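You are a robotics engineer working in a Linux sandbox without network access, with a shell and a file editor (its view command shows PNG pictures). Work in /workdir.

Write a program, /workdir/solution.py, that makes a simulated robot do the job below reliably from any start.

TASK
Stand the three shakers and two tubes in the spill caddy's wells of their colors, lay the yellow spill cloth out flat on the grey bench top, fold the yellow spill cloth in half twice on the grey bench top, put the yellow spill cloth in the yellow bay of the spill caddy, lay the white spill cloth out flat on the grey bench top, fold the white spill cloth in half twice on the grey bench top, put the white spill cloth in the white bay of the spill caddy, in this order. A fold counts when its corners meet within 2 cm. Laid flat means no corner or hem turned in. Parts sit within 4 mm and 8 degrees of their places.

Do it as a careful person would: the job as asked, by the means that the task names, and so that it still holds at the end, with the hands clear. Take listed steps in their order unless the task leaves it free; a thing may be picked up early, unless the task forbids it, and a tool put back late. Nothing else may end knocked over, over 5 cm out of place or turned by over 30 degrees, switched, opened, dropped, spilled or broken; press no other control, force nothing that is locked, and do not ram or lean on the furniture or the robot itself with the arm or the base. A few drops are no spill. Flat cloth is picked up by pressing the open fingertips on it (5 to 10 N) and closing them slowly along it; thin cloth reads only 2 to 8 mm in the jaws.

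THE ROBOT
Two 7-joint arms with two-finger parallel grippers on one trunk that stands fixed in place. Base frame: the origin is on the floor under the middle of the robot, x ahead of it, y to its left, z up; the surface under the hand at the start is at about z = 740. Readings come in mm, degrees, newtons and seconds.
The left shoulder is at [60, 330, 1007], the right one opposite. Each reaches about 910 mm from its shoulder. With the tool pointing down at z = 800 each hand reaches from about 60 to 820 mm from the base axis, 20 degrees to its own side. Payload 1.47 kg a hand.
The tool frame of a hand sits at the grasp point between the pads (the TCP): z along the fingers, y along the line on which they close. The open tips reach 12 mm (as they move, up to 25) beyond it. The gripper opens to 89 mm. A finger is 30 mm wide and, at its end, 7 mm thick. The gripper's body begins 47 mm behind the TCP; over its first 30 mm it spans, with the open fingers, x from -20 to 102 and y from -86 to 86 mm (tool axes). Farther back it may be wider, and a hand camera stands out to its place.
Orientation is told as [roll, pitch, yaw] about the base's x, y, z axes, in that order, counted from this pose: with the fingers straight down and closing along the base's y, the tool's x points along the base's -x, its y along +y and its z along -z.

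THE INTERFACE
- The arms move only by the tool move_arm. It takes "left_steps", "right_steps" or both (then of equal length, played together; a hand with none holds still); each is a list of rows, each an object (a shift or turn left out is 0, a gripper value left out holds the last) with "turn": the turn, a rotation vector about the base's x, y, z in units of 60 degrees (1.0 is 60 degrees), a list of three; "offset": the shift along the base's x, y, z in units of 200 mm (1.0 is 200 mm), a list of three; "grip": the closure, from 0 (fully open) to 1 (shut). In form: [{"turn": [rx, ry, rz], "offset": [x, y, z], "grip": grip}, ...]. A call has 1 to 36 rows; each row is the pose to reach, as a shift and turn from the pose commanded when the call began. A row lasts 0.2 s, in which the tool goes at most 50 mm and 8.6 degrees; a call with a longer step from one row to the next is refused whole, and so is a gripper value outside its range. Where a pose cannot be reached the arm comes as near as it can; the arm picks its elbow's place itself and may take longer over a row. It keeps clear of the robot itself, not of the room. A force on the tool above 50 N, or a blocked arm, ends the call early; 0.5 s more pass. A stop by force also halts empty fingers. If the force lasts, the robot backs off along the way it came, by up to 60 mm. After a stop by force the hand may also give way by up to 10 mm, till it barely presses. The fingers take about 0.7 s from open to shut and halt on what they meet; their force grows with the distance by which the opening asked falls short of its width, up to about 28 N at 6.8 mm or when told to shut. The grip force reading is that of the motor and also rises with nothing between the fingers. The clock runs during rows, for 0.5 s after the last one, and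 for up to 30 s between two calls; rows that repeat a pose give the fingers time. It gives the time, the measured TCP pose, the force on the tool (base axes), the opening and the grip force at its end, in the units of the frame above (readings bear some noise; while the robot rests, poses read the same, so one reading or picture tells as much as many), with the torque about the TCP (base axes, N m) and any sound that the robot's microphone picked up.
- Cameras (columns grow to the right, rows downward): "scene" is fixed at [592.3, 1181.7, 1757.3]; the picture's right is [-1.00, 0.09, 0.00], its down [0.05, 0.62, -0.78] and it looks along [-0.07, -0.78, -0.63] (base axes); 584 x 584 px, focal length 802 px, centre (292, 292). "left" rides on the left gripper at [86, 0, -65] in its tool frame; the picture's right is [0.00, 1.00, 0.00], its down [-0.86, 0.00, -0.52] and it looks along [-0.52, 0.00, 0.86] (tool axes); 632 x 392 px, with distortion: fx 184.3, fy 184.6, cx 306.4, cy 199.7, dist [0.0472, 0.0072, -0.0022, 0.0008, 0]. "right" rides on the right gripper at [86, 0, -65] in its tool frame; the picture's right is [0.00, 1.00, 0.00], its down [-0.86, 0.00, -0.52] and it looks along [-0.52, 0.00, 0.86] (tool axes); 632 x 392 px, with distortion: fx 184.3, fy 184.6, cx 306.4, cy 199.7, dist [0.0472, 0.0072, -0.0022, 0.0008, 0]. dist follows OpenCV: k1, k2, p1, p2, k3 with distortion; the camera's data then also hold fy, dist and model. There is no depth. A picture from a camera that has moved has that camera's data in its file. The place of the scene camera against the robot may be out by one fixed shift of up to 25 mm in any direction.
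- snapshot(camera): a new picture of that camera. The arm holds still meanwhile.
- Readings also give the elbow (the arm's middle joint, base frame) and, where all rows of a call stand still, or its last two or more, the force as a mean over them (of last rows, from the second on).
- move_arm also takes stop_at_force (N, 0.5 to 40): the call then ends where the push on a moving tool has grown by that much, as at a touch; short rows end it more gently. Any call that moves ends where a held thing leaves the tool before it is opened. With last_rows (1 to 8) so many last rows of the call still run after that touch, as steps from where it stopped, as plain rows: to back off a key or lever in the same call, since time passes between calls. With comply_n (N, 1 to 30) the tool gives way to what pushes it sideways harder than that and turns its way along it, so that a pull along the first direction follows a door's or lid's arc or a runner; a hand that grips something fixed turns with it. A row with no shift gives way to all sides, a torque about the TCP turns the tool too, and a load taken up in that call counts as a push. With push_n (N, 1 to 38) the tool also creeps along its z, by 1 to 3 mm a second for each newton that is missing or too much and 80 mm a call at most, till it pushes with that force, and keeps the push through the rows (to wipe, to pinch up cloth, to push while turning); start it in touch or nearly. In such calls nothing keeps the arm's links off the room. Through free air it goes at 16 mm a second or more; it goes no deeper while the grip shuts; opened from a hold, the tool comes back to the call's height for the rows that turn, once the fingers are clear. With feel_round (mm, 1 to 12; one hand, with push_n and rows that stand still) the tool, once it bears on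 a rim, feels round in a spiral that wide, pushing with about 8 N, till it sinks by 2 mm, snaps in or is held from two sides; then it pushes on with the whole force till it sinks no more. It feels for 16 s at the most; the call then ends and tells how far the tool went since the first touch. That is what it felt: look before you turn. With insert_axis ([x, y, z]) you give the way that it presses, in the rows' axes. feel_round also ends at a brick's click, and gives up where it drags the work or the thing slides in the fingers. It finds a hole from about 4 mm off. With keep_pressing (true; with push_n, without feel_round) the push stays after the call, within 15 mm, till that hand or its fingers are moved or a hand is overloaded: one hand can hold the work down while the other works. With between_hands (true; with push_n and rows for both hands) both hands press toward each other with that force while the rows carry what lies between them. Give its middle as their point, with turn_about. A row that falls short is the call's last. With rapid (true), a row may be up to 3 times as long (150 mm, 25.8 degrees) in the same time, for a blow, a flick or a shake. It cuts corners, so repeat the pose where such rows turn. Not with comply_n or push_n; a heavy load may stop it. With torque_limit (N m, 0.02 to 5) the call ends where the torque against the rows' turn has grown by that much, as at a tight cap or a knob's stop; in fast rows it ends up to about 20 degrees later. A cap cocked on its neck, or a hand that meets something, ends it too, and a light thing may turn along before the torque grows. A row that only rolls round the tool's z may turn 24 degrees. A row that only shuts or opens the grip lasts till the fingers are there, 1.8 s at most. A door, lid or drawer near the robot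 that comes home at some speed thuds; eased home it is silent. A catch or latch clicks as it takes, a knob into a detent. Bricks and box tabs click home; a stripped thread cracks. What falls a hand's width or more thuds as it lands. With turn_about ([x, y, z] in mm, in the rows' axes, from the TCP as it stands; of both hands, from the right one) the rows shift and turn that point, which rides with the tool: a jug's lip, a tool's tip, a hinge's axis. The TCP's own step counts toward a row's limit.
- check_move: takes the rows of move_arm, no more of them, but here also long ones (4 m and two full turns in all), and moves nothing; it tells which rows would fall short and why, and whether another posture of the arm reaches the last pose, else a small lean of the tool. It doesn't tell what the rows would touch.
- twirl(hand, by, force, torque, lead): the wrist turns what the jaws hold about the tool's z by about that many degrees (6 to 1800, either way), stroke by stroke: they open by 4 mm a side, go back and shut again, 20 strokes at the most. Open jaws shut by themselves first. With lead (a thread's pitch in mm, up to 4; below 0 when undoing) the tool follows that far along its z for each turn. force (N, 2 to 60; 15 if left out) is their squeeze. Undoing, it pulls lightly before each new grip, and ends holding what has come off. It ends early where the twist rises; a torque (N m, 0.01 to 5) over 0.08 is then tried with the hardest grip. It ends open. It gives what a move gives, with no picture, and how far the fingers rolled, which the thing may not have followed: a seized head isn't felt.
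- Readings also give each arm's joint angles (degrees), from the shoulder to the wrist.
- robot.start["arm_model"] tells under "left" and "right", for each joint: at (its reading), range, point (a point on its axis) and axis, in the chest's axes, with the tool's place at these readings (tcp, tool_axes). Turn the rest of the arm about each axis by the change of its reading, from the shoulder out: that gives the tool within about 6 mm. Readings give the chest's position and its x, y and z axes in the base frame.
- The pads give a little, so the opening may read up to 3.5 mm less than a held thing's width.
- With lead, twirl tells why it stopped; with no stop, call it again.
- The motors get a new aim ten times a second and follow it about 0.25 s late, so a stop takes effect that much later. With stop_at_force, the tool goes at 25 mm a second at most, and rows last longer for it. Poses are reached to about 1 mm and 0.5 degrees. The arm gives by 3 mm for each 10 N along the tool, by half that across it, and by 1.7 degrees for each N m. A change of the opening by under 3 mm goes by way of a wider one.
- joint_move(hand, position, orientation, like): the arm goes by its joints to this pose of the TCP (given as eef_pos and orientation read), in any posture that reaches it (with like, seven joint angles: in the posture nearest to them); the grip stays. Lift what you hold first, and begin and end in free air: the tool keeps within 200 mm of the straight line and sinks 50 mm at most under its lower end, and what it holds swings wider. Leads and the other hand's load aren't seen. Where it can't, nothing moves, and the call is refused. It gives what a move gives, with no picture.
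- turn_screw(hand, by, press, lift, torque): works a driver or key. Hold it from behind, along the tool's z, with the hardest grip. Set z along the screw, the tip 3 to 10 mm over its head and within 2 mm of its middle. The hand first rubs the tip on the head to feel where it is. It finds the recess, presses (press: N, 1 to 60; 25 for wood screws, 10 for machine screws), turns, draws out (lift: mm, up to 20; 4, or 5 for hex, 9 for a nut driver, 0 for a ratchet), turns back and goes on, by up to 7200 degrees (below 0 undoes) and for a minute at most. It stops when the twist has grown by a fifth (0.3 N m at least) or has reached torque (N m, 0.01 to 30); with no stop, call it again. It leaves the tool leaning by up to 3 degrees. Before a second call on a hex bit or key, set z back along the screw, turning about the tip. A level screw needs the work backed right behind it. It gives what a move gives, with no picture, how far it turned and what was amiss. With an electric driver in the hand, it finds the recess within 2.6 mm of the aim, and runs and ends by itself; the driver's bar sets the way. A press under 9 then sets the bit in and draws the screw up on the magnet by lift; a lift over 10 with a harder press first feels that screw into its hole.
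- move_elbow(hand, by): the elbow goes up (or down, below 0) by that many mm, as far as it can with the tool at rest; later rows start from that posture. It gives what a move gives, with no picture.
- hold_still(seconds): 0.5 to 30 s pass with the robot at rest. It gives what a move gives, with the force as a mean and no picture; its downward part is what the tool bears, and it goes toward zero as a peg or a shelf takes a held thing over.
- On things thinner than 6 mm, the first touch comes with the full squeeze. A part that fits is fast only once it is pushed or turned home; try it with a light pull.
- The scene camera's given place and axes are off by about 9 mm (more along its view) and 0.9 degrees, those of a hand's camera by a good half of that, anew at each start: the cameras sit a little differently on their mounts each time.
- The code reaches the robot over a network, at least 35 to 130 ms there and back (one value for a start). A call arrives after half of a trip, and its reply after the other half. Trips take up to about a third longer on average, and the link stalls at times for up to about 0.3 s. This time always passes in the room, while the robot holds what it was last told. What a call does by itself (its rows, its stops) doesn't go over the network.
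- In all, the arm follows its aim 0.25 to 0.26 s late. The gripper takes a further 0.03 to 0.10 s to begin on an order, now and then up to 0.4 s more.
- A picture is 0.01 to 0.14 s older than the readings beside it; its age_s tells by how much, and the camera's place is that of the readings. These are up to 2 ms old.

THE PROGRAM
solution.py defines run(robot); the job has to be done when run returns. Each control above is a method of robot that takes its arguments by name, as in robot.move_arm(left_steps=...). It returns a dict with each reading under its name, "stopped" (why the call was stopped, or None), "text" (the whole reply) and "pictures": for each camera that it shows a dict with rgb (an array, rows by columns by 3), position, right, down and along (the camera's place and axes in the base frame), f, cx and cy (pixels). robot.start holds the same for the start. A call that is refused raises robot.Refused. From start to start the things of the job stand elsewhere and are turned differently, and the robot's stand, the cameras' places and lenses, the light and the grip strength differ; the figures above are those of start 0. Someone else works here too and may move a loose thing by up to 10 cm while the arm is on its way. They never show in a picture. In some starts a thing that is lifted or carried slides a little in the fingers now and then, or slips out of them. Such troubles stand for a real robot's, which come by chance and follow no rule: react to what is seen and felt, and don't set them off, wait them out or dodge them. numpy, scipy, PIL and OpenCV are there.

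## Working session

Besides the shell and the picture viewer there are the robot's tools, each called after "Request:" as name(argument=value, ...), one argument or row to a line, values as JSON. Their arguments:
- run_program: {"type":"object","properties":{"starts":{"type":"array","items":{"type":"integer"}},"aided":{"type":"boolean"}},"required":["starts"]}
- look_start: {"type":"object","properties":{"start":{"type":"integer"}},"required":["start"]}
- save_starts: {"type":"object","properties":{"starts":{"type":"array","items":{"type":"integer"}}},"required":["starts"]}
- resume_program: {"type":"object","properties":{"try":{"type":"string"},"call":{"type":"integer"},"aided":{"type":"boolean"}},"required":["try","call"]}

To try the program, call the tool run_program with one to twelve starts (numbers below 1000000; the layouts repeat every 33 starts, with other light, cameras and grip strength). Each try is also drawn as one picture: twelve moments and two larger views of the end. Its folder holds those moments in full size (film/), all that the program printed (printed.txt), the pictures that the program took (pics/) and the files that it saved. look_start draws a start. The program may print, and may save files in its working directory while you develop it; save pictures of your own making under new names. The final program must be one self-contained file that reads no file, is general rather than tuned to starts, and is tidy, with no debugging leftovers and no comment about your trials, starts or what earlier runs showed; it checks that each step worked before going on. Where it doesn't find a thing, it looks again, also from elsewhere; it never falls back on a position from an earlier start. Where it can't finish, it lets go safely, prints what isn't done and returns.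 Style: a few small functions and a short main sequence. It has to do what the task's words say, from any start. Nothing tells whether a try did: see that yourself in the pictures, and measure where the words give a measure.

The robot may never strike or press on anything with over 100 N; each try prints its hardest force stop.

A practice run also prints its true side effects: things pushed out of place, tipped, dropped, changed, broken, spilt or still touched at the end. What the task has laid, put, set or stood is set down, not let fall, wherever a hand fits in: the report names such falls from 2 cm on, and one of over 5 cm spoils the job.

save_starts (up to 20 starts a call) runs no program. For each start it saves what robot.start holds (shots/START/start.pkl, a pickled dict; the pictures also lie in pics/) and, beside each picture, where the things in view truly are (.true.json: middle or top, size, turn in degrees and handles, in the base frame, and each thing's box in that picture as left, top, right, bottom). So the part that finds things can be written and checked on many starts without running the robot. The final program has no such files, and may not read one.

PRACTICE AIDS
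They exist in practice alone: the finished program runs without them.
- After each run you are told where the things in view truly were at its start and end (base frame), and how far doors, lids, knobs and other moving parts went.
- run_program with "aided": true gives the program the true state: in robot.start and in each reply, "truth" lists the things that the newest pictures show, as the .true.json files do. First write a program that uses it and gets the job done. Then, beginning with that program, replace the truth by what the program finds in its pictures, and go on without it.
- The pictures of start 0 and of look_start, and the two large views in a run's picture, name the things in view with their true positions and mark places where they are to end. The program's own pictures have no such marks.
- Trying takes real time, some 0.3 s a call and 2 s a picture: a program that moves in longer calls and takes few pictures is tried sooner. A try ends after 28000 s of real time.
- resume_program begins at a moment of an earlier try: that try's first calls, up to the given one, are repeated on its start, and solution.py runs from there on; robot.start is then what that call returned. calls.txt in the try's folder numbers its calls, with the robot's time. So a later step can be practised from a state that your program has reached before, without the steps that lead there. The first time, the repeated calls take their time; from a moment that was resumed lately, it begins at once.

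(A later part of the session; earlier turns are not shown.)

```bash
cd /workdir; cat dev/parts/10_core.py dev/parts/20_view.py
```

```text
"""Stock the spill caddy: stand the bottles in their wells, then flatten, fold and stow both cloths.

A hand pose is [x, y, z, turn, lean_x, lean_y] in mm and degrees: `turn` is the compass direction of
the hand's camera side, and `lean` is the way and angle by which the fingers point off straight down.
"""
import collections
import itertools
import math

import cv2
import numpy as np
from scipy import ndimage, optimize
from scipy.spatial.transform import Rotation

LEFT, RIGHT = "left", "right"
HANDS = (LEFT, RIGHT)
SIDE = {LEFT: 1.0, RIGHT: -1.0}
BENCH = 740.0
TIP = 24.5                  # the nearly shut fingertips reach this far beyond the TCP
FULL_OPEN = 88.6
TRAVEL = 990.0              # TCP height at which a hand, or a bottle in it, clears everything


class Trouble(Exception):
    """A step did not work out."""


# ---------------------------------------------------------------- geometry

def unit(v):
    return np.asarray(v, float) / max(np.linalg.norm(v), 1e-9)


def perp(v):
    return np.array([-v[1], v[0]])


def heading(v):
    return math.degrees(math.atan2(v[1], v[0]))


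def towards(degrees):
    return np.array([math.cos(math.radians(degrees)), math.sin(math.radians(degrees))])


def wrap(degrees):
    return (degrees + 180.0) % 360.0 - 180.0


def gap(a, b):
    return float(np.linalg.norm(np.asarray(a)[:2] - np.asarray(b)[:2]))


def pose(xy, z, turn, lean=(0.0, 0.0)):
    return np.array([xy[0], xy[1], z, turn, lean[0], lean[1]], float)


def raised(p, dz):
    return p + [0, 0, dz, 0, 0, 0]


def at_height(p, z):
    return raised(p, z - p[2])


def tool_axes(p):
    c, s = towards(p[3])
    lean = Rotation.from_rotvec([p[5], -p[4], 0.0], degrees=True).as_matrix()
    return lean @ np.array([[c, s, 0.0], [s, -c, 0.0], [0.0, 0.0, -1.0]])


# ---------------------------------------------------------------- the arms

UPPER_ARM, FOREARM, WRIST_OFFSET, WRIST_TO_TCP = 297.7, 351.2, 76.0, 247.0
FOREARM_KINK = math.radians(12.8)


def shoulder(hand):
    return np.array([60.0, 330.0 * SIDE[hand], 1007.0])


def bearing(hand, xy):
    return heading(np.asarray(xy)[:2] - shoulder(hand)[:2])


def wrist_turn(hand, xy, direction):
    """The value of `turn` for that direction which lies within the wrist's range at xy."""
    return bearing(hand, xy) + wrap(direction - bearing(hand, xy))


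def slack(hand, p):
    """How far (roughly in mm) a pose is from the arm's limits with the elbow up; below 0 is out of reach."""
    axes = tool_axes(p)
    z, radial = axes[:, 2], np.zeros(3)
    for _ in range(3):
        span = p[:3] - WRIST_TO_TCP * z - WRIST_OFFSET * radial - shoulder(hand)
        length, along, level = np.linalg.norm(span), unit(span), unit([*perp(span), 0.0])
        cosine = (FOREARM ** 2 + length ** 2 - UPPER_ARM ** 2) / (2 * FOREARM * length)
        droop = math.acos(np.clip(cosine, -1, 1)) + FOREARM_KINK
        under = math.cos(droop) * np.cross(level, along) - math.sin(droop) * along
        twist = math.atan(z @ level / (z @ under + math.copysign(0.1, z @ under)))
        radial = unit(np.cross(z, math.cos(twist) * level - math.sin(twist) * under))
    roll = math.degrees(math.atan2(np.cross(axes[:, 0], radial) @ z, axes[:, 0] @ radial))
    nominal = p[3] - bearing(hand, p)
    roll = nominal + wrap(roll - nominal)
    return min(UPPER_ARM + FOREARM - 3 - length, length - 165, 2 * (163 - abs(roll)), 3 * (68 - abs(math.degrees(twist))))


def way_slack(hand, poses):
    """The least slack along straight moves through the poses."""
    halves = [(a + b) / 2 for a, b in zip(poses, poses[1:])]
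    return min(slack(hand, p) for p in [*poses, *halves])


def closure(opening):
    return float(np.clip(1 - opening / FULL_OPEN, 0, 1))


class Rig:
    """The robot, with its latest readings and the corrections found for its hand cameras."""

    def __init__(self, robot):
        self.robot = robot
        self.pose, self.aim = {}, {}
        self.mount = {hand: np.zeros(6) for hand in HANDS}
        self.balance = {hand: np.ones(3) for hand in HANDS}
        self.sweep_shifts = itertools.cycle([(0, 0), (-50, 60), (-20, -70)])
        self.note(robot.start, dict.fromkeys(HANDS))

    def note(self, reply, aims):
        """Takes in a reply; `aims` gives the poses that were commanded, or None where the robot chose its own."""
        self.reply = reply
        for hand in HANDS:
            axes = Rotation.from_euler("xyz", reply[hand + "_orientation"], degrees=True).as_matrix() * [-1, 1, -1]
            lean = unit(axes[:2, 2]) * math.degrees(math.acos(np.clip(-axes[2, 2], -1, 1)))
            upright = tool_axes(pose((0, 0), 0, 0, lean)).T @ axes[:, 0]
            place = reply[hand + "_eef_pos"]
            rough = bearing(hand, place) + SIDE[hand] * reply[hand + "_joint angles"][6]
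            self.pose[hand] = np.array([*place, rough + wrap(-heading(upright) - rough), *lean])
        for hand, aim in aims.items():
            kept = aim is not None and not reply.get("stopped") and np.linalg.norm(aim - self.pose[hand]) < 6
            self.aim[hand] = 0.8 * aim + 0.2 * self.pose[hand] if kept else self.pose[hand].copy()

    def opening(self, hand):
        return self.reply[hand + "_opening"]

    def force(self, hand):
        return np.array(self.reply[hand + "_contact_force"])

    def moment(self, hand):
        return np.array(self.reply[hand + "_moment"])

    def play(self, paths, openings, **options):
        """One call of the robot: a row for each pose of the paths ({hand: poses}), with those openings."""
        steps = {}
        for hand, path in paths.items():
            start, back = self.aim[hand], tool_axes(self.aim[hand]).T
            steps[hand + "_steps"] = [
                {"offset": ((p - start)[:3] / 200).tolist(),
                 "turn": (Rotation.from_matrix(tool_axes(p) @ back).as_rotvec(degrees=True) / 60).tolist(),
                 **({} if opening is None else {"grip": closure(opening)})} for p, opening in zip(path, openings)]
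        self.note(self.robot.move_arm(**steps, **options),
                  {hand: None if "push_n" in options else path[-1] for hand, path in paths.items()})

    def move(self, ways, step=42.0, opening=None, settle=0, **options):
        """Moves hands together along straight legs ({hand: pose or poses}); tells whether they arrived."""
        ways = {hand: np.vstack([self.aim[hand], way]) for hand, way in ways.items()}
        legs = np.stack([np.diff(way, axis=0) for way in ways.values()])
        counts = np.maximum(np.linalg.norm(legs[..., :3], axis=2) / step, np.linalg.norm(legs[..., 3:], axis=2) / 7.5)
        marks = np.r_[0, np.cumsum(np.maximum(np.ceil(counts.max(axis=0)), 1))]
        ticks = np.arange(1, marks[-1] + 1 + settle)
        paths = {hand: np.stack([np.interp(ticks, marks, way[:, k]) for k in range(6)], 1) for hand, way in ways.items()}
        done = 0
        while done < len(ticks):
            swing = np.max([abs(path[done:, 3] - self.pose[hand][3]) for hand, path in paths.items()], axis=0)
            end = done + max(1, min(36, int(np.sum(np.maximum.accumulate(swing) < (75 if swing.max() > 95 else 96)))))
            self.play({hand: path[done:end] for hand, path in paths.items()}, itertools.repeat(opening), **options)
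            if self.reply["stopped"] or any(np.linalg.norm(self.pose[hand] - path[end - 1]) > 22 for hand, path in paths.items()):
                return False
            for hand in ways:
                self.centre_elbow(hand)
            done = end
        return True

    def centre_elbow(self, hand):
        """Brings a raised arm's elbow back over the line from its shoulder to its wrist, away from the walls."""
        p, joints = self.pose[hand], self.reply[hand + "_joint angles"]
        direction = bearing(hand, p[:3] - WRIST_TO_TCP * tool_axes(p)[:, 2])
        aside = (self.reply[hand + "_elbow"] - shoulder(hand))[:2] @ perp(towards(direction))
        try:
            if p[2] > TRAVEL - 45 and gap(p, (400, 0)) < 400 and abs(joints[2]) > 65 and self.opening(hand) > 45:
                upright = [-SIDE[hand] * direction, 10, 0, joints[3], 0, joints[5], joints[6]]
                self.note(self.robot.joint_move(hand=hand, position=p[:3].tolist(), like=[float(angle) for angle in upright],
                                                orientation=self.reply[hand + "_orientation"]), {hand: self.aim[hand]})
            elif p[2] > BENCH + 130 and abs(aside) > 65:
                self.note(self.robot.move_elbow(hand=hand, by=150), {hand: self.aim[hand]})
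        except self.robot.Refused as refusal:
            print("REFUSED", refusal)  #DEV
            pass

    def fingers(self, hands, openings, stance=lambda opening: 0.0, **options):
        """Takes the jaws through those openings; `stance` tells how the hands' poses change with the opening."""
        ahead = [*openings[1:], openings[-1]]
        self.play({hand: [self.aim[hand] + stance(opening) - stance(self.opening(hand)) for opening in ahead] for hand in hands},
                  openings, **options)

    def look(self, hand):
        picture = self.robot.snapshot(camera=hand)["pictures"][hand]
        return View(picture, self.mount[hand], self.balance[hand], self.pose[hand], self.opening(hand))


# ---------------------------------------------------------------- pictures

CAMERA_IN_TOOL = np.array([86.0, 0.0, -65.0])


class Grid:
    """A level raster over the bench: the first index runs along x, the second along y."""

    def __init__(self, low, high, step):
        self.low, self.step = np.array(low[:2], float), step
        counts = np.round((np.array(high[:2]) - self.low) / step).astype(int) + 1
        self.xy = self.low + step * np.stack(np.indices(counts), -1)

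    @classmethod
    def around(cls, centre, reach, step):
        return cls(np.array(centre[:2]) - reach, np.array(centre[:2]) + reach, step)

    def at(self, z):
        return np.dstack([self.xy, np.full(self.xy.shape[:2], float(z))])

    def place(self, index):
        return self.low + self.step * np.asarray(index, float)

    def peak(self, score):
        """Place and height of the highest point of a score map, finer than the raster."""
        index = np.array(np.unravel_index(np.argmax(score), score.shape))
        fine = index.astype(float)
        for axis, d in enumerate(np.eye(2, dtype=int)):
            if 0 < index[axis] < score.shape[axis] - 1:
                a, b, c = (score[tuple(index + k * d)] for k in (-1, 0, 1))
                fine[axis] += 0.5 * (a - c) / min(a - 2 * b + c, -1e-9)
        return self.place(fine), float(score.max())


BENCH_GRID = Grid((150, -950), (1100, 750), 4.0)


def box_corners(x, y, z):
    return np.array(list(itertools.product(x, y, z)), float)


class View:
    """One picture of a hand camera; `mount` and `balance` are that camera's corrections."""

    def __init__(self, picture, mount, balance, hand_pose, opening):
        self.picture, self.mount, self.balance = picture, mount, balance
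        self.rgb = np.asarray(picture["rgb"], np.float32)
        self.clear = np.zeros(self.rgb.shape[:2], np.uint8)
        self.clear[2:-2, 2:-2] = 1
        half, parts = opening / 2, [box_corners((-40, 46), (-75, 75), (-62, -42))]
        for side in (-1, 1):
            parts.append(box_corners((-21, 21), (side * (half - 7), side * (half + 19)), (-25, 22 if half > 40 else 31)))
            parts.append(box_corners((-24, 24), (side * (half - 7), side * (half + 44)), (-60, -14)))
        for part in parts:
            outline = self.pixels(hand_pose[:3] + part @ tool_axes(hand_pose).T, np.zeros(6))
            cv2.fillConvexPoly(self.clear, cv2.convexHull(outline.astype(np.int32)), 0)

    def frame(self, mount=None):
        mount = self.mount if mount is None else mount
        axes = np.stack([self.picture[k] for k in ("right", "down", "along")], 1)
        return self.picture["position"] + axes @ mount[:3], axes @ Rotation.from_rotvec(mount[3:], degrees=True).as_matrix()

    @property
    def place(self):
        return self.frame()[0]

    def pixels(self, points, mount=None):
        place, axes = self.frame(mount)
        local = (points - place) @ axes
        depth = np.maximum(local[..., 2], 1e-3)
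        x, y = np.clip(local[..., 0] / depth, -2.5, 2.5), np.clip(local[..., 1] / depth, -2.5, 2.5)
        k1, k2, p1, p2, k3 = self.picture.get("dist", np.zeros(5))
        r2 = x * x + y * y
        radial = 1 + r2 * (k1 + r2 * (k2 + r2 * k3))
        u = x * radial + 2 * p1 * x * y + p2 * (r2 + 2 * x * x)
        v = y * radial + p1 * (r2 + 2 * y * y) + 2 * p2 * x * y
        f = self.picture["f"]
        return np.stack([f * u + self.picture["cx"], self.picture.get("fy", f) * v + self.picture["cy"]], -1)

    def sample(self, points):
        """Colours at a 2-D array of points, balanced so that the bench is grey, and which points are in sight."""
        uv = self.pixels(points).astype(np.float32)
        rgb = cv2.remap(self.rgb, uv, None, cv2.INTER_CUBIC, borderMode=cv2.BORDER_REPLICATE)
        return (np.clip(rgb, 1, 255) * self.balance).astype(np.float32), cv2.remap(self.clear, uv, None, cv2.INTER_NEAREST) > 0

    def steepness(self, points):
        """Cosine of the angle between the line of sight and straight down."""
        rays = self.place - points
        return rays[..., 2] / np.linalg.norm(rays, axis=-1)


def hue_and_saturation(rgb):
    hsv = cv2.cvtColor(rgb, cv2.COLOR_RGB2HSV)
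    return hsv[..., 0], hsv[..., 1]


HUES = {"red": (3, 13, 0.38), "orange": (27, 11, 0.45), "yellow": (50, 13, 0.33),
        "green": (125, 35, 0.28), "blue": (220, 20, 0.30), "purple": (280, 28, 0.26)}


def coloured(rgb, colour):
    hue, saturation = hue_and_saturation(rgb)
    if colour == "black":
        value = rgb.max(-1)
        surroundings = cv2.morphologyEx(value, cv2.MORPH_CLOSE, np.ones((25, 25), np.uint8))
        usual = np.median(value[value > 0.5 * np.percentile(value, 90)])
        return (value < 0.68 * np.minimum(surroundings, 1.12 * usual)) & (saturation < 0.3)
    middle, spread, least = HUES[colour]
    return (abs(wrap(hue - middle)) < spread) & (saturation > least) & (rgb.max(-1) > 25)


def warmth(rgb):
    """Log ratio of red to blue: zero on the bench, whatever the shade, and above it on white cloth."""
    return np.log(rgb[..., 0] / rgb[..., 2])


def mosaic(views, grid, z, feature):
    """Mean of a feature over the views, each counting by how steeply it looks; and where any of them sees."""
    points = grid.at(z)
    total, weights = 0.0, 0.0
    for view in views:
        rgb, seen = view.sample(points)
        weight = seen * np.maximum(view.steepness(points) - 0.35, 0) ** 4
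        total, weights = total + weight * feature(rgb), weights + weight
    return (total / np.maximum(weights, 1e-12)).astype(np.float32), weights > 0


def biggest_blob(mask):
    labels, count = ndimage.label(mask)
    return labels == 1 + np.argmax(np.bincount(labels.ravel(), minlength=2)[1:]) if count else mask


def edge_match(view, centre, feature, shape, search):
    """Slides an outline over the level of `centre`, to where the feature steps up most on entering it.

    shape(offsets) gives the signed distance from the outline and which parts of it count.
    Returns the place and the height of the step, which is zero if the outline is out of sight.
    """
    size, step = 36.0, 0.75
    distance, used = shape(Grid.around((0, 0), size, step).xy)
    kernel = (-distance * np.exp(-distance ** 2 / 4.5) * used).astype(np.float32)
    grid = Grid.around(centre, size + step * round(search / step), step)
    rgb, seen = view.sample(grid.at(centre[2]))
    total = abs(kernel).sum()
    score = cv2.matchTemplate(feature(rgb).astype(np.float32), kernel * 2 / total, cv2.TM_CCORR)
    hidden = cv2.matchTemplate((~seen).astype(np.float32), abs(kernel) / total, cv2.TM_CCORR)
    inner = Grid(grid.low + size, grid.xy[-1, -1] - size, step)
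    place, strength = inner.peak(score * (hidden < 0.02))
    inside = abs(place - centre[:2]).max() < step * (round(search / step) - 0.6)
    return np.array([*place, centre[2]]), strength * inside


def camera_over(xy, height, turn, lean):
    """The hand pose that puts its camera at that height above xy."""
    p = pose((0, 0), 0, turn, lean * towards(turn))
    p[:3] = np.array([xy[0], xy[1], height]) - tool_axes(p) @ CAMERA_IN_TOOL
    return p
```

```bash
cd /workdir; cat dev/parts/30_find.py dev/parts/40_room.py
```

```text
# ---------------------------------------------------------------- finding the bench, the caddy and the bottles

RIM, FLOOR = BENCH + 32.0, BENCH + 4.0
CADDY_HALF = np.array([124.0, 182.0])
LABEL_HALF = 60.0
BAYS = {"yellow": (-30.0, -90.0), "white": (-30.0, 90.0)}
BOTTLES = {                 # radius, height, place of its well in the caddy
    "green": (12.0, 80.0, (92.0, 146.0)),
    "black": (16.0, 80.0, (92.0, 82.0)),
    "purple": (21.0, 95.0, (92.0, 12.0)),
    "blue": (21.0, 95.0, (92.0, -65.5)),
    "orange": (21.0, 95.0, (92.0, -143.5)),
}
RING_WIDTH = 8.0            # a well's coloured ring ends this far outside its bottle


def balance_colours(view):
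    """Sets the camera's colour balance so that the bench under it comes out grey."""
    rgb, seen = view.sample(Grid.around(view.place, 200, 4.0).at(BENCH))
    logs = np.log(rgb[seen & (hue_and_saturation(rgb)[1] < 0.3)])
    tints = logs - logs.mean(axis=1, keepdims=True)
    cool = tints[:, 0] - tints[:, 2]
    view.balance *= np.exp(-np.median(tints[cool < np.percentile(cool, 25) + 0.03], axis=0))


def looks_like_bench(rgb):
    """Which cells of BENCH_GRID are as grey and as bright as the middle of the bench."""
    smooth = cv2.GaussianBlur(rgb, (0, 0), 1.0)
    grey = (abs(warmth(smooth)) < 0.06) & (hue_and_saturation(smooth)[1] < 0.08)
    middle = (abs(BENCH_GRID.xy - [500, 0]) < [200, 280]).all(-1)
    shade = smooth[..., 1] / np.median(smooth[middle][:, 1])
    return grey & (shade > 0.55) & (shade < 1.18)


def find_bench(views):
    """The lowest and the highest corner of the grey bench top."""
    grey, seen = mosaic(views, BENCH_GRID, BENCH, looks_like_bench)
    top = biggest_blob(ndimage.binary_opening((grey > 0.5) & seen, iterations=3))
    spans = [np.flatnonzero(top.sum(axis=1 - axis) > 25) for axis in (0, 1)]
    if not all(map(len, spans)):
        raise Trouble("the bench top is not in sight")
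    return BENCH_GRID.place([s[0] for s in spans]), BENCH_GRID.place([s[-1] for s in spans])


def on_caddy(caddy, local, z):
    """A point given in the caddy's own axes; a caddy is [x, y, turn]."""
    u = towards(caddy[2])
    return np.array([*(caddy[:2] + local[0] * u + local[1] * perp(u)), z])


def in_caddy_axes(caddy, xy):
    u = towards(caddy[2])
    return (xy - caddy[:2]) @ np.stack([u, perp(u)], 1)


def beyond_caddy(caddy, xy):
    """Distance of points from the caddy's outline, below zero inside."""
    over = abs(in_caddy_axes(caddy, xy)) - CADDY_HALF
    return np.linalg.norm(np.maximum(over, 0), axis=-1) + np.minimum(over.max(axis=-1), 0)


def spot_caddy(views):
    """The caddy's rough place, from the pattern of its red parts; None if it is not in sight."""
    red, seen = mosaic(views, BENCH_GRID, RIM - 12, lambda rgb: coloured(rgb, "red"))
    signed, offsets = (2 * red - 1) * seen, Grid.around((0, 0), 240, BENCH_GRID.step).xy
    found = []
    for turn in range(0, 360, 3):
        caddy = np.array([0.0, 0.0, turn])
        outside = beyond_caddy(caddy, offsets)
        pattern = np.where(outside < 0, 1.0, -1.0 * (outside < 24))
        for bay in BAYS.values():
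            pattern[abs(in_caddy_axes(caddy, offsets) - bay).max(-1) < LABEL_HALF] = -1
        score = cv2.filter2D(signed, -1, (pattern / abs(pattern).sum()).astype(np.float32), borderType=cv2.BORDER_CONSTANT)
        place, fit = BENCH_GRID.peak(score)
        found.append((fit, *place, turn))
    return np.array(max(found)[1:]) if max(found)[0] > 0.35 else None


def caddy_marks(view, caddy, search):
    """Well rings and label corners in the picture, each as (point in the caddy's axes, pixel)."""
    def not_red(rgb):
        return (rgb[..., 1:].max(-1) - 0.45 * rgb[..., 0]) / np.median(rgb[..., 0])

    def ring(radius):
        return lambda xy: (np.linalg.norm(xy, axis=-1) - radius, 1.0)

    def corner(signs):
        def shape(xy):
            out = in_caddy_axes(np.array([0, 0, caddy[2]]), xy) * signs
            return out.max(-1), out.min(-1) > -28
        return shape

    marks = [((*well, RIM), ring(radius + RING_WIDTH), 0.07) for radius, _, well in BOTTLES.values()]
    marks += [((*(bay + LABEL_HALF * signs), FLOOR), corner(signs), 0.25)
              for bay in BAYS.values() for signs in np.array(list(itertools.product((-1, 1), repeat=2)))]
    found = []
    for local, shape, least in marks:
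        point = on_caddy(caddy, local, local[2])
        if view.steepness(point) > 0.62:
            point, strength = edge_match(view, point, not_red, shape, search)
            if strength > least:
                found.append((local, view.pixels(point)))
    return found


def fit_caddy(views, caddy, calibrate=False):
    """The caddy's exact place from its marks, or None; `calibrate` also corrects the camera's mount."""
    mount = views[0].mount
    for search in (15, 6):
        marks = [(view, *mark) for view in views for mark in caddy_marks(view, caddy, search)]
        if len(marks) < (12 if calibrate else 3):
            return None

        def misfit(x):
            errors = [view.pixels(on_caddy(x, local, local[2]), x[3:] if calibrate else None) - pixel for view, local, pixel in marks]
            return np.r_[np.ravel(errors), 0.25 * x[3:] / [4, 4, 4, 0.5, 0.5, 0.5] if calibrate else []]

        x = np.r_[caddy, mount] if calibrate else caddy
        for scale in (3.0, 0.4):
            x = optimize.least_squares(misfit, x, loss="cauchy", f_scale=scale).x
        caddy = x[:3]
        if calibrate:
            mount[:] = x[3:]
    agreeing = np.linalg.norm(misfit(x)[:2 * len(marks)].reshape(-1, 2), axis=1) < 1.3
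    fit_caddy.debug = (len(marks), agreeing.sum(), np.median(abs(misfit(x))), marks)  #DEV
    return caddy if agreeing.sum() >= max(3, 0.55 * len(marks)) else None


def spot_cap(views, colour, top, grid, allowed=True):
    """Where a cap of that colour best fills its disc at that height and ends on its far side; and how well."""
    radius, points = BOTTLES[colour][0], grid.at(top)
    offsets = np.linalg.norm(Grid.around((0, 0), grid.step * round((radius + 4) / grid.step), grid.step).xy, axis=-1)
    disc = (offsets < radius - 1.5).astype(np.float32)
    total, weights = 0.0, 0.0
    for view in views:
        rgb, seen = view.sample(points)
        mask = (coloured(rgb, colour) & seen).astype(np.float32)
        away = np.arctan2(grid.xy[..., 1] - view.place[1], grid.xy[..., 0] - view.place[0])
        index, beyond = np.indices(mask.shape, np.float32), 0.0
        for turn in np.radians([-100, -50, 0, 50, 100]):
            shifted = index + (radius + 6) / grid.step * np.stack([np.cos(away + turn), np.sin(away + turn)])
            beyond = beyond + ndimage.map_coordinates(mask, shifted, order=1) / 5
        weight = ndimage.binary_erosion(seen, disc) * np.maximum(view.steepness(points) - 0.4, 0) ** 2
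        total, weights = total + weight * (cv2.filter2D(mask, -1, disc / disc.sum()) ** 2 - 0.65 * beyond), weights + weight
    return grid.peak(ndimage.gaussian_filter(total / (weights + 0.004) * allowed, 0.7))


def pale(rgb):
    grey = hue_and_saturation(rgb)[1] < 0.2
    return grey & (rgb[..., 1] > 1.1 * np.median(rgb[grey][:, 1])) if grey.any() else grey


def spot_fallen(views, colour, grid, allowed=True):
    """Where a bottle best seems to lie, as [x, y, direction from its foot to its cap]; and how well."""
    radius, height, _ = BOTTLES[colour]
    cap = mosaic(views, grid, BENCH + radius, lambda rgb: coloured(rgb, colour))[0]
    body = mosaic(views, grid, BENCH + radius, lambda rgb: coloured(rgb, colour) | pale(rgb))[0]
    offsets, found = Grid.around((0, 0), 72, grid.step).xy, []

    def contrast(feature, outside, counted):
        inner, outer = outside < -1.5, (outside > 3) & (outside < 11) & counted
        return cv2.filter2D(feature, -1, (inner / inner.sum() - outer / outer.sum()).astype(np.float32))

    for turn in np.arange(0, 360, 2 * grid.step):
        along, across = offsets @ towards(turn), abs(offsets @ perp(towards(turn))) - radius
        score = contrast(cap, np.maximum(abs(along - height / 2 + 7) - 7, across), along > height / 2 - 14)
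        score = score + contrast(body, np.maximum(abs(along) - height / 2, across), True)
        place, fit = grid.peak(score / 2 * allowed)
        found.append((fit, *place, turn))
    return np.array(max(found)[1:]), max(found)[0]


def measure_cap(view, colour, top, near):
    """The exact middle of a cap within reach of `near`, or None."""
    rough, fit = spot_cap([view], colour, top, Grid.around(near, 150, 2.0))
    if fit < 0.5:
        return None
    radius, away = BOTTLES[colour][0], rough - view.place[:2]
    own = np.median(view.sample(Grid.around(rough, radius / 2, 1.0).at(top))[0], axis=(0, 1))
    key = -own if colour == "black" else own - own.mean()

    def far_rim(xy):
        r = np.linalg.norm(xy, axis=-1)
        return r - radius, (xy @ unit(away) > -0.3 * r) | (np.linalg.norm(away) < radius)

    point, strength = edge_match(view, np.array([*rough, top]), lambda rgb: rgb @ key / (key @ key), far_rim, 10)
    return point[:2] if strength > 0.12 else rough if fit > 0.75 else None
# ---------------------------------------------------------------- keeping track of the room

PARKED = {hand: pose((400, 370 * SIDE[hand]), 1030, 0) for hand in HANDS}
SURVEY = [
    {LEFT: pose((430, 380), 1070, 0, (14, 0)), RIGHT: pose((480, -330), 1080, 0, (18, 0))},
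    {LEFT: pose((620, 230), 1070, 0, (40, 0)), RIGHT: pose((620, -150), 1070, 0, (40, 0))},
    {LEFT: pose((400, 260), 1070, 0, (14, 0)), RIGHT: pose((430, -30), 1070, 0, (14, 0))},
]


def other(hand):
    return LEFT if hand == RIGHT else RIGHT


def hand_boxes(opening):
    """Lowest and highest corners of boxes that hold the hand, in the tool's axes."""
    half = opening / 2
    return np.array([[(-16, -half - 12, -15), (16, half + 12, TIP)],
                     [(-20, -half - 42, -47), (20, half + 42, -15)],
                     [(-25, -80, -80), (105, 80, -47)],
                     [(-70, -55, -300), (105, 55, -77)]], float)


class Room:
    """Where the bench, the caddy and the bottles were last seen."""

    def __init__(self):
        self.low = self.high = self.caddy = self.bare = self.zone = None
        self.cloths = {}
        self.chance = np.random.default_rng(0)
        self.bottles = {}           # colour: [x, y] if standing, [x, y, direction] if fallen, None if not known
        self.seated = set()
        self.misses = []            # (colour, place) of sightings that a close look did not bear out

    def well(self, colour):
        return on_caddy(self.caddy, BOTTLES[colour][2], RIM)[:2]

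    def inside(self, xy):
        """Distance of points from the edge of the bench, below zero outside."""
        return np.minimum(xy - self.low, self.high - xy).min(axis=-1)

    def obstacles(self, without):
        cells = Grid((-120, -178), (120, 178), 178 / 15).xy.reshape(-1, 2)
        in_bay = np.any([(abs(cells - bay) < 86).all(-1) for bay in BAYS.values()], axis=0)
        points = [on_caddy(self.caddy, cell, RIM) for cell in cells[~in_bay]]
        for colour, (radius, height, _) in BOTTLES.items():
            xy = self.well(colour) if colour in self.seated else self.bottles.get(colour)
            if xy is not None and colour != without:
                points += [[*(xy[:2] + radius * towards(a)), z] for a in range(0, 360, 30) for z in np.linspace(BENCH, FLOOR + height, 7)]
        return np.array(points)

    def clearance(self, p, opening, obstacles):
        """The least distance of the hand from the obstacles and from the walls behind and right of the bench."""
        axes, boxes = tool_axes(p), hand_boxes(opening)
        local = ((obstacles - p[:3]) @ axes)[:, None]
        apart = np.linalg.norm(np.maximum(np.maximum(boxes[:, 0] - local, local - boxes[:, 1]), 0), axis=-1).min()
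        corners = p[:3] + np.vstack([box_corners(*box.T) for box in boxes]) @ axes.T
        return min(apart, self.high[0] - corners[:, 0].max() - 10, corners[:, 1].min() - self.low[1] - 10)


def rise(rig):
    """Brings low hands straight up, and inward as far as their reach asks."""
    for hand in HANDS:
        if rig.pose[hand][2] < TRAVEL - 50:
            up = at_height(rig.pose[hand], TRAVEL - 40)
            while slack(hand, up) < min(0, slack(hand, rig.pose[hand])) and gap(up, shoulder(hand)) > 550:
                up[:2] -= 10 * towards(bearing(hand, up))
            rig.move({hand: [at_height(rig.pose[hand], max(rig.pose[hand][2], 890)), up]})


def travel(rig, hand, goal, **options):
    """Takes one hand to a pose in free air, with the other one out of its way."""
    idle = rig.aim[other(hand)]
    if gap(idle, PARKED[other(hand)]) > 20:
        rig.move({other(hand): [at_height(idle, max(idle[2], 890)), PARKED[other(hand)]]})
    return rig.move({hand: goal}, settle=2, **options)


def look_at(rig, hand, xy, height, turn=0.0, opening=FULL_OPEN):
    """A picture from as nearly above xy as the hand reaches; `turn` counts from the arm's own direction."""
    direction = bearing(hand, xy)
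    choices = (camera_over(xy - back * towards(direction), height, direction + turn * share, lean)
               for back in range(0, 400, 25) for share in (1, 0.6) for lean in (14, 24, 34, 44))
    travel(rig, hand, next((p for p in choices if slack(hand, p) > 8), PARKED[hand]), opening=opening)
    return rig.look(hand)


def sweep(rig):
    """Pictures of the whole bench from both hands, each time from somewhat different places."""
    rise(rig)
    views, shift = [], next(rig.sweep_shifts)
    for stop in SURVEY:
        rig.move({hand: p + [*shift, 0, 0, 0, 0] for hand, p in stop.items()}, opening=FULL_OPEN, settle=2)
        views += [rig.look(hand) for hand in HANDS]
    return views


def first_survey(rig, room):
    """Finds the bench and the caddy, and corrects the right camera's mount on the caddy's marks."""
    views = sweep(rig)
    for view in views[-2:]:
        balance_colours(view)
    room.low, room.high = find_bench(views)
    for _ in range(3):
        rough = spot_caddy(views)
        if rough is not None:
            spot = on_caddy(rough, (50, 0), RIM)[:2]
            close = [look_at(rig, RIGHT, spot, height, turn) for height, turn in ((1040, -100), (1020, 0), (1040, 100))]
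            room.caddy = fit_caddy([view for view in views[1::2] + close], rough, calibrate=True)
            if room.caddy is not None:
                return note_things(room, views + close)
        views = sweep(rig)
    raise Trouble("the spill caddy was not found")


def note_things(room, views):
    room.bare = mosaic(views, BENCH_GRID, BENCH, looks_like_bench)[0] > 0.5
    for colour in BAYS:
        mask = cloth_mask(views, room, colour, BENCH_GRID)[0]
        if mask.any():
            room.cloths[colour] = BENCH_GRID.xy[mask].mean(axis=0)
    for colour in BOTTLES.keys() - room.seated:
        allowed = (room.inside(BENCH_GRID.xy) > 25) & (BENCH_GRID.xy[..., 0] > room.low[0] + 60 * (colour == "black"))
        for place in [place for name, place in room.misses if name == colour]:
            allowed = allowed * np.where(np.linalg.norm(BENCH_GRID.xy - place[:2], axis=-1) < 25, 0.6, 1.0)
        place, fit = spot_cap(views, colour, BENCH + BOTTLES[colour][1], BENCH_GRID, allowed)
        if fit < 0.42:
            lying, lying_fit = spot_fallen(views, colour, BENCH_GRID, allowed)
            place, fit = (lying, lying_fit) if lying_fit > fit + 0.28 else (place, fit)
        room.bottles[colour] = place if fit > 0.15 else None


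def survey(rig, room):
    views = sweep(rig)
    rough = spot_caddy(views)
    if rough is not None and np.linalg.norm(wrap(rough - room.caddy)) > 8:
        room.caddy = rough
    note_things(room, views)


def caddy_in_place(room, view):
    """Whether the picture shows the caddy where it was; small shifts are taken over."""
    exact = fit_caddy([view], room.caddy)
    if exact is not None:
        room.caddy = exact
        return True
    marks = caddy_marks(view, room.caddy, 5)
    return any(gap(view.pixels(on_caddy(room.caddy, local, local[2])), pixel) < 1.5 for local, pixel in marks)


def find_caddy(rig, room, opening):
    """Looks for the caddy from above, with whatever the right hand holds."""
    for height, turn in ((1080, 0), (1110, 70), (1110, -70)):
        view = look_at(rig, RIGHT, room.caddy[:2], height, turn, opening)
        rough = spot_caddy([view])
        if rough is not None:
            exact = fit_caddy([view], rough)
            room.caddy = rough if exact is None else exact
            if exact is not None:
                return
```

```bash
cd /workdir; cat dev/parts/50_bottles.py dev/parts/60_outline.py
```

```text
# ---------------------------------------------------------------- bottles

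GRIP_DEPTH = 15.0           # the TCP sits this far under the top of a cap
HOVER = 886.0               # TCP height with the fingertips just above the tallest bottle
CARRY = 950.0
LEANS = (0, 15, 28, 40, 48, 56, 63)


def jaws_for(colour):
    return 2 * BOTTLES[colour][0] + 26


def best_stance(room, hand, colour, xy, foot, lean):
    """The best pose with that lean for holding a bottle that stands at xy, or None."""
    obstacles, found = room.obstacles(without=colour), []
    for swing in range(-150, 151, 15):
        turn = bearing(hand, xy) + swing
        p = pose(xy, foot + BOTTLES[colour][1] - GRIP_DEPTH, turn, lean * towards(turn))
        reach = min(slack(hand, p), slack(hand, at_height(p, CARRY)))
        free = room.clearance(p, jaws_for(colour), obstacles) if reach > 3 else 0
        if free > 5:
            found.append((min(free, 25) + 0.3 * min(reach, 40) - 0.03 * abs(swing), swing, p))
    return max(found)[2] if found else None


def carry_way(start, end):
    """Poses at carrying height between two stances, along which a held bottle stays upright."""
    lean = np.linalg.norm(end[4:])
    return [pose(p, CARRY, p[3], lean * towards(p[3])) for p in np.linspace(start, end, 7)]


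def free_spots(room, colour):
    """Bare places for putting a bottle down, those best reached by both hands first."""
    xy = BENCH_GRID.xy[::8, ::8]
    free = (ndimage.distance_transform_edt(room.bare)[::8, ::8] * BENCH_GRID.step > 45) & (beyond_caddy(room.caddy, xy) > 70)
    for name, place in room.bottles.items():
        if place is not None and name != colour and name not in room.seated:
            free &= np.linalg.norm(xy - place, axis=-1) > 120
    return sorted(xy[free], key=lambda spot: gap(spot, (500, -20)))[:6]


def plan_transfer(room, colour, direct):
    """(hand, pick pose, put pose) for a bottle: to its well if `direct`, else to a handier spot; or None."""
    start = room.bottles[colour]
    goals = [room.well(colour)] if direct else [spot for spot in free_spots(room, colour) if gap(spot, start) > 60]
    for lean in LEANS:
        for hand in [RIGHT] if direct else [RIGHT, LEFT]:
            pick = best_stance(room, hand, colour, start, BENCH, lean)
            for goal in goals if pick is not None else []:
                put = best_stance(room, hand, colour, goal, FLOOR if direct else BENCH, lean)
                if put is not None and way_slack(hand, carry_way(pick, put)) > 0:
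                    return hand, pick, put
        if direct and lean >= 40:
            break
    return None


def holds_bottle(rig, hand, colour):
    return abs(rig.opening(hand) - 2 * BOTTLES[colour][0] + 1) < 5


def let_go(rig, hand, opening):
    rig.fingers([hand], [opening])
    rig.move({hand: at_height(rig.aim[hand], max(CARRY, rig.aim[hand][2]))}, step=25)


def grasp_bottle(rig, hand, colour):
    """Shuts the fingers and lifts; tells whether the bottle came along."""
    rig.fingers([hand], [2 * BOTTLES[colour][0] + 6, 0])
    if holds_bottle(rig, hand, colour):
        rig.move({hand: at_height(rig.aim[hand], CARRY)}, step=25)
    else:
        let_go(rig, hand, jaws_for(colour))
    return holds_bottle(rig, hand, colour)


def pick_bottle(rig, room, hand, colour, pick):
    """Lifts a standing bottle; returns how far its axis lies to the camera side of the TCP, or None."""
    travel(rig, hand, [at_height(pick, CARRY), at_height(pick, HOVER)], opening=FULL_OPEN)
    room.bottles[colour] = seen = measure_cap(rig.look(hand), colour, BENCH + BOTTLES[colour][1], pick)
    print("seen", colour, seen, pick[3:])  #DEV
    if seen is None:
        room.misses.append((colour, pick))
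    if seen is None or gap(seen, pick) > 12:
        return None
    pick = pose(seen, *pick[2:4], pick[4:])
    rig.move({hand: at_height(pick, HOVER - 8)}, opening=jaws_for(colour), settle=2)
    room.bottles[colour] = None
    if not rig.move({hand: pick}, step=12, stop_at_force=5):
        return let_go(rig, hand, jaws_for(colour))
    offset = (seen - rig.pose[hand][:2]) @ towards(pick[3])
    if grasp_bottle(rig, hand, colour):
        return offset
    return room.misses.append((colour, pick))


def lower_bottle(rig, hand, put):
    """Lowers the held bottle till it bears on something; tells whether that is about as low as `put`."""
    rig.move({hand: raised(put, -8)}, step=12, stop_at_force=4)
    return rig.pose[hand][2] < put[2] + 16


def over_well(rig, room, colour, put):
    """Carries the held bottle over its well, wherever the caddy now is; returns the stance there, or None."""
    lean = np.linalg.norm(put[4:])
    for _ in range(3):
        if put is None or not rig.move({RIGHT: carry_way(rig.aim[RIGHT], put)}, settle=2):
            return None
        if not caddy_in_place(room, rig.look(RIGHT)):
            find_caddy(rig, room, opening=None)
            if gap(put, room.well(colour)) < 12:
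                rig.move({RIGHT: at_height(put, CARRY)}, settle=2)
        if gap(put, room.well(colour)) < 12:
            return put if holds_bottle(rig, RIGHT, colour) else None
        put = best_stance(room, RIGHT, colour, room.well(colour), FLOOR, lean)
    return None


def insert_bottle(rig, put):
    """Lowers the held bottle into the well under it, feeling for the hole if it lands on the rim."""
    on_rim = raised(put, RIM - FLOOR)
    rig.move({RIGHT: at_height(put, CARRY - 8)})
    for _ in range(3):
        if lower_bottle(rig, RIGHT, put):
            return True
        if rig.pose[RIGHT][2] > on_rim[2] + 14:
            return False
        touched = rig.pose[RIGHT][2]
        rig.move({RIGHT: at_height(put, touched + 4)})
    if lower_bottle(rig, RIGHT, put):
        return True
    rig.fingers([RIGHT], [0, 0], push_n=6, feel_round=5, insert_axis=[0, 0, -1])
    return rig.pose[RIGHT][2] < put[2] + 16


def put_down(rig, room, hand, colour, way):
    rig.move({hand: way[:-1]}, settle=1)
    if holds_bottle(rig, hand, colour):
        lower_bottle(rig, hand, way[-1])
    let_go(rig, hand, jaws_for(colour))
    room.misses.clear()


def free_stance(room, hand, colour, lean):
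    stances = (best_stance(room, hand, colour, spot, BENCH, lean) for spot in free_spots(room, colour))
    stance = next((p for p in stances if p is not None), None)
    if stance is None:
        raise Trouble(f"there is no free spot for the {colour} bottle")
    return stance


def set_aside(rig, room, hand, colour, put):
    put_down(rig, room, hand, colour, carry_way(rig.aim[hand], put) + [put])
    room.bottles[colour] = put[:2]


def is_seated(room, view, colour):
    cap = Grid.around(room.well(colour), 60, 2.0)
    inside = np.linalg.norm(cap.xy - room.well(colour), axis=-1) < BOTTLES[colour][0] - 4
    return coloured(view.sample(cap.at(FLOOR + BOTTLES[colour][1]))[0], colour)[inside].mean() > 0.75


def transfer(rig, room, colour, direct, plan):
    hand, pick, put = plan
    lean = np.linalg.norm(put[4:])
    offset = pick_bottle(rig, room, hand, colour, pick)
    if offset is None:
        return
    if not direct:
        return set_aside(rig, room, hand, colour, put)
    put = over_well(rig, room, colour, put)
    print("well", colour, room.well(colour), offset, room.caddy)  #DEV
    if put is not None and insert_bottle(rig, pose(room.well(colour) - offset * towards(put[3]), *put[2:4], put[4:])):
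        let_go(rig, hand, jaws_for(colour))
        view = rig.look(hand)
        caddy_in_place(room, view)
        if is_seated(room, view, colour):
            room.seated.add(colour)
    elif holds_bottle(rig, hand, colour):
        rig.move({hand: at_height(rig.aim[hand], CARRY)}, step=25)
        set_aside(rig, room, hand, colour, free_stance(room, hand, colour, lean))


def fallen_grips(room, colour, lying):
    """Ways to take a fallen bottle, as (hand, pose): slanted to stand it up, or else from straight above."""
    axis, obstacles = towards(lying[2]), room.obstacles(without=colour)
    for hand in (RIGHT, LEFT):
        near_cap = lying[:2] + (BOTTLES[colour][1] / 2 - 18) * axis
        p = pose(near_cap, BENCH + 31, wrist_turn(hand, near_cap, lying[2]), -30 * axis)
        if way_slack(hand, [p, at_height(p, CARRY)]) > 3 and room.clearance(p, jaws_for(colour), obstacles) > 6:
            yield hand, p
    upright = [(hand, pose(lying, BENCH + 27, wrist_turn(hand, lying, lying[2] + flip))) for hand in HANDS for flip in (0, 180)]
    upright = [(hand, p) for hand, p in upright if way_slack(hand, [p, at_height(p, CARRY)]) > 0]
    yield from sorted(upright, key=lambda grip: -room.clearance(raised(grip[1], 34), jaws_for(colour), obstacles))


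def raise_fallen(rig, room, colour):
    """Stands a fallen bottle on a free spot, or first lays it there if the slanted hand cannot get at it."""
    rough, room.bottles[colour] = room.bottles[colour], None
    views = [look_at(rig, RIGHT if rough[1] < 150 else LEFT, rough[:2] + shift, 1030) for shift in ((0, 45), (-30, -45))]
    standing, fit = spot_cap(views, colour, BENCH + BOTTLES[colour][1], Grid.around(rough, 160, 2.0))
    if fit > 0.55:
        room.bottles[colour] = standing
        return
    lying, fit = spot_fallen(views, colour, Grid.around(rough, 160, 2.0))
    hand, pick = next(fallen_grips(room, colour, lying), (None, None))
    print("fallen", colour, lying, fit, hand, pick)  #DEV
    if fit < 0.55 or hand is None:
        return room.misses.append((colour, rough))
    slanted = pick[4:].any()
    put = free_stance(room, hand, colour, 60 if slanted else 0)
    if not slanted:
        put = pose(put, BENCH + 30, wrist_turn(hand, put, bearing(hand, put) - 50 * SIDE[hand] + pick[3] - lying[2]))
    travel(rig, hand, [at_height(pick, CARRY), at_height(pick, HOVER)], opening=jaws_for(colour))
    if not rig.move({hand: pick}, step=12, stop_at_force=5):
        rig.move({hand: raised(rig.aim[hand], 3)})
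    if grasp_bottle(rig, hand, colour):
        put_down(rig, room, hand, colour, [pose(put, CARRY, put[3]), at_height(put, CARRY), put])


def next_transfer(room):
    """The handiest bottle to move next, as (colour, direct, plan), or None."""
    waiting = [colour for colour in BOTTLES.keys() - room.seated if room.bottles[colour] is not None]
    waiting.sort(key=lambda colour: gap(room.bottles[colour], shoulder(RIGHT)))
    for direct in (True, False):
        plans = [(colour, direct, plan) for colour in waiting for plan in [plan_transfer(room, colour, direct)] if plan]
        if plans:
            return min(plans, key=lambda choice: np.linalg.norm(choice[2][1][4:]))
    return None


def stock_bottles(rig, room):
    for _ in range(30):
        waiting = [colour for colour in BOTTLES if colour not in room.seated]
        if not waiting:
            return
        if any(room.bottles[colour] is None for colour in waiting):
            survey(rig, room)
        fallen = [colour for colour in waiting if room.bottles[colour] is not None and len(room.bottles[colour]) == 3]
        choice = None if fallen else next_transfer(room)
        print("transfer", choice and choice[:2], {c: room.bottles[c] for c in waiting}, choice and choice[2])  #DEV
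        if fallen:
            raise_fallen(rig, room, fallen[0])
        elif choice is not None:
            transfer(rig, room, *choice)
        else:
            room.bottles[waiting[0]] = None
    raise Trouble("not in their wells: " + ", ".join(waiting))


# ---------------------------------------------------------------- seeing a cloth

SHEET = 250.0               # side of a spill cloth
CLOTH = BENCH + 3.0


def yellowness(rgb):
    hue = hue_and_saturation(rgb)[0]
    return (1 - rgb[..., 2] / rgb[..., 1]) * (abs(hue - 52) < 20) / 0.7


def whiteness(rgb):
    smooth = cv2.GaussianBlur(rgb, (0, 0), 1.0)
    vivid = ndimage.binary_dilation(hue_and_saturation(smooth)[1] > 0.24, iterations=2)
    level = 3 * warmth(smooth) + np.log(rgb[..., 1])
    dull = ~vivid & (rgb[..., 1] > 0.5 * np.median(rgb[..., 1]))
    return (level - np.percentile(level[dull], 42)) * ~vivid / 0.45 if dull.any() else 0 * level


CLOTH_FEATURES = {"yellow": yellowness, "white": whiteness}
Corner = collections.namedtuple("Corner", "place back ahead angle flaw index")


class Outline:
    """The rim of a cloth as seen from above: points 1 mm apart, anticlockwise, and its corners."""

    def __init__(self, mask, grid):
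        contour = max(cv2.findContours(mask.astype(np.uint8), cv2.RETR_EXTERNAL, cv2.CHAIN_APPROX_NONE)[0], key=len)
        loop = ndimage.gaussian_filter1d(grid.place(contour[:, 0, ::-1]), 1.2, axis=0, mode="wrap")
        loop = np.vstack([loop, loop[:1]])
        run = np.r_[0, np.cumsum(np.linalg.norm(np.diff(loop, axis=0), axis=1))]
        self.points = np.stack([np.interp(np.arange(run[-1]), run, loop[:, k]) for k in (0, 1)], 1)
        self.area, self.centre = mask.sum() * grid.step ** 2, grid.xy[mask].mean(axis=0)
        self.corners = [self.corner(index) for index in self.bends()]

    def depth(self, xy):
        """How far a point lies inside the outline; below zero outside."""
        return cv2.pointPolygonTest(self.points.astype(np.float32), (float(xy[0]), float(xy[1])), True)

    def between(self, first, second):
        """The points from one corner anticlockwise to another."""
        return np.roll(self.points, -first.index, 0)[:(second.index - first.index) % len(self.points) + 1]

    def bends(self, reach=22):
        back, ahead = (np.roll(self.points, k, 0) - self.points for k in (reach, -reach))
        angles = np.degrees(np.arctan2(ahead[:, 0] * back[:, 1] - ahead[:, 1] * back[:, 0], (back * ahead).sum(1))) % 360
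        return np.flatnonzero((angles < 140) & (angles == ndimage.minimum_filter1d(angles, 2 * reach + 1, mode="wrap")))

    def corner(self, index):
        """The bend at that point; its flaw is near zero if it is sharp and square, like a corner of the cloth."""
        lines = []
        for sign in (-1, 1):
            side = self.points.take(index + sign * np.arange(8, 42), axis=0, mode="wrap")
            direction = np.linalg.svd(side - side.mean(0))[2][0]
            lines += [side.mean(0), direction * np.sign(direction @ (side[-1] - side[0]))]
        start, back, end, ahead = lines
        tip = start + back * np.linalg.lstsq(np.c_[back, -ahead], end - start, rcond=None)[0][0]
        blunt = np.linalg.norm(self.points - tip, axis=1).min()
        angle = math.degrees(math.acos(np.clip(back @ ahead, -1, 1)))
        flaw = abs(angle - 88) / 16 + max(blunt - 2, 0) / 4
        return Corner(tip if blunt < 6 else self.points[index], back, ahead, angle, flaw, index)

    def box(self):
        """The smallest rectangle round the cloth: its middle, the direction of its long side, and both sides."""
        middle, sides, turn = cv2.minAreaRect(self.points.astype(np.float32))
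        return np.array(middle), towards(turn + 90 * (sides[1] > sides[0])), max(sides), min(sides)


def cloth_mask(views, room, colour, grid):
    """The cells covered by that cloth, and the cells that are in sight."""
    feature, seen = mosaic(views, grid, CLOTH, CLOTH_FEATURES[colour])
    valid = seen & (beyond_caddy(room.caddy, grid.xy) > 2) & (room.inside(grid.xy) > (14 if colour == "white" else -80))
    bare = (valid & ~ndimage.binary_dilation(feature > 0.45, iterations=int(12 / grid.step))).astype(np.float32)
    blur = lambda image: cv2.GaussianBlur(image, (0, 0), 45 / grid.step)
    mask = valid & (feature - blur(feature * bare) / (blur(bare) + 0.02) > 0.45)
    mask = ndimage.binary_fill_holes(ndimage.binary_closing(mask, iterations=2))
    return biggest_blob(ndimage.binary_opening(mask)), seen


def see_cloth(rig, room, colour):
    """The cloth's outline, from as many pictures as it takes to see all round it."""
    views, spot = [], room.cloths[colour]
    for attempt in range(6):
        hand = RIGHT if gap(room.cloths[colour], shoulder(RIGHT)) < 760 and room.cloths[colour][1] < room.zone[1] + 170 else LEFT
        views.append(look_at(rig, hand, spot, 1120))
        grid = Grid.around(room.cloths[colour], 330, 1.5)
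        mask, seen = cloth_mask(views, room, colour, grid)
        if mask.sum() * grid.step ** 2 < 3000:
            survey(rig, room)
            views, spot = [], room.cloths[colour]
            continue
        room.cloths[colour] = grid.xy[mask].mean(axis=0)
        unseen = ndimage.binary_dilation(mask, iterations=4) & ~seen
        if not unseen.any() or len(views) == 3:
            return report(Outline(mask, grid), views, colour)  #DEV
        spot = (grid.xy[biggest_blob(unseen)].mean(axis=0) * 2 + room.cloths[colour]) / 3
    raise Trouble(f"the {colour} cloth was not found")


def report(o, views, colour):  #DEV
    import glob  #DEV
    g = Grid.around(o.centre, 210, 1.25); im = np.dstack([mosaic(views, g, CLOTH, lambda r: r[..., k])[0] for k in (2, 1, 0)])  #DEV
    im = np.clip(im, 0, 255).astype("u1")[::-1, ::-1].copy(); px = lambda p: tuple(int(v) for v in ((g.xy[-1, -1] - p) / 1.25)[::-1])  #DEV
    for p in o.points[::12]: cv2.circle(im, px(p), 0, (0, 0, 255), 1)  #DEV
    for c in o.corners: cv2.putText(im, f"{c.angle:.0f}/{c.flaw:.1f}", px(c.place), 0, .4, (255, 0, 0), 1)  #DEV
    n = len(glob.glob("o_*.png")); b = o.box()  #DEV
    cv2.putText(im, f"{P.get('tag', '')} {o.area ** .5:.0f} {b[2]:.0f}x{b[3]:.0f}", (3, 330), 0, .5, (0, 0, 255), 1); cv2.imwrite(f"o_{n:02d}_{colour}.png", im)  #DEV
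    print("SEE", n, colour, P.get("tag"), len(views), o.centre, f"side {o.area ** .5:.1f} box {b[2]:.1f} {b[3]:.1f}", [(round(c.angle), round(float(c.flaw), 1)) for c in o.corners])  #DEV
    return o  #DEV
P = {}  #DEV
```

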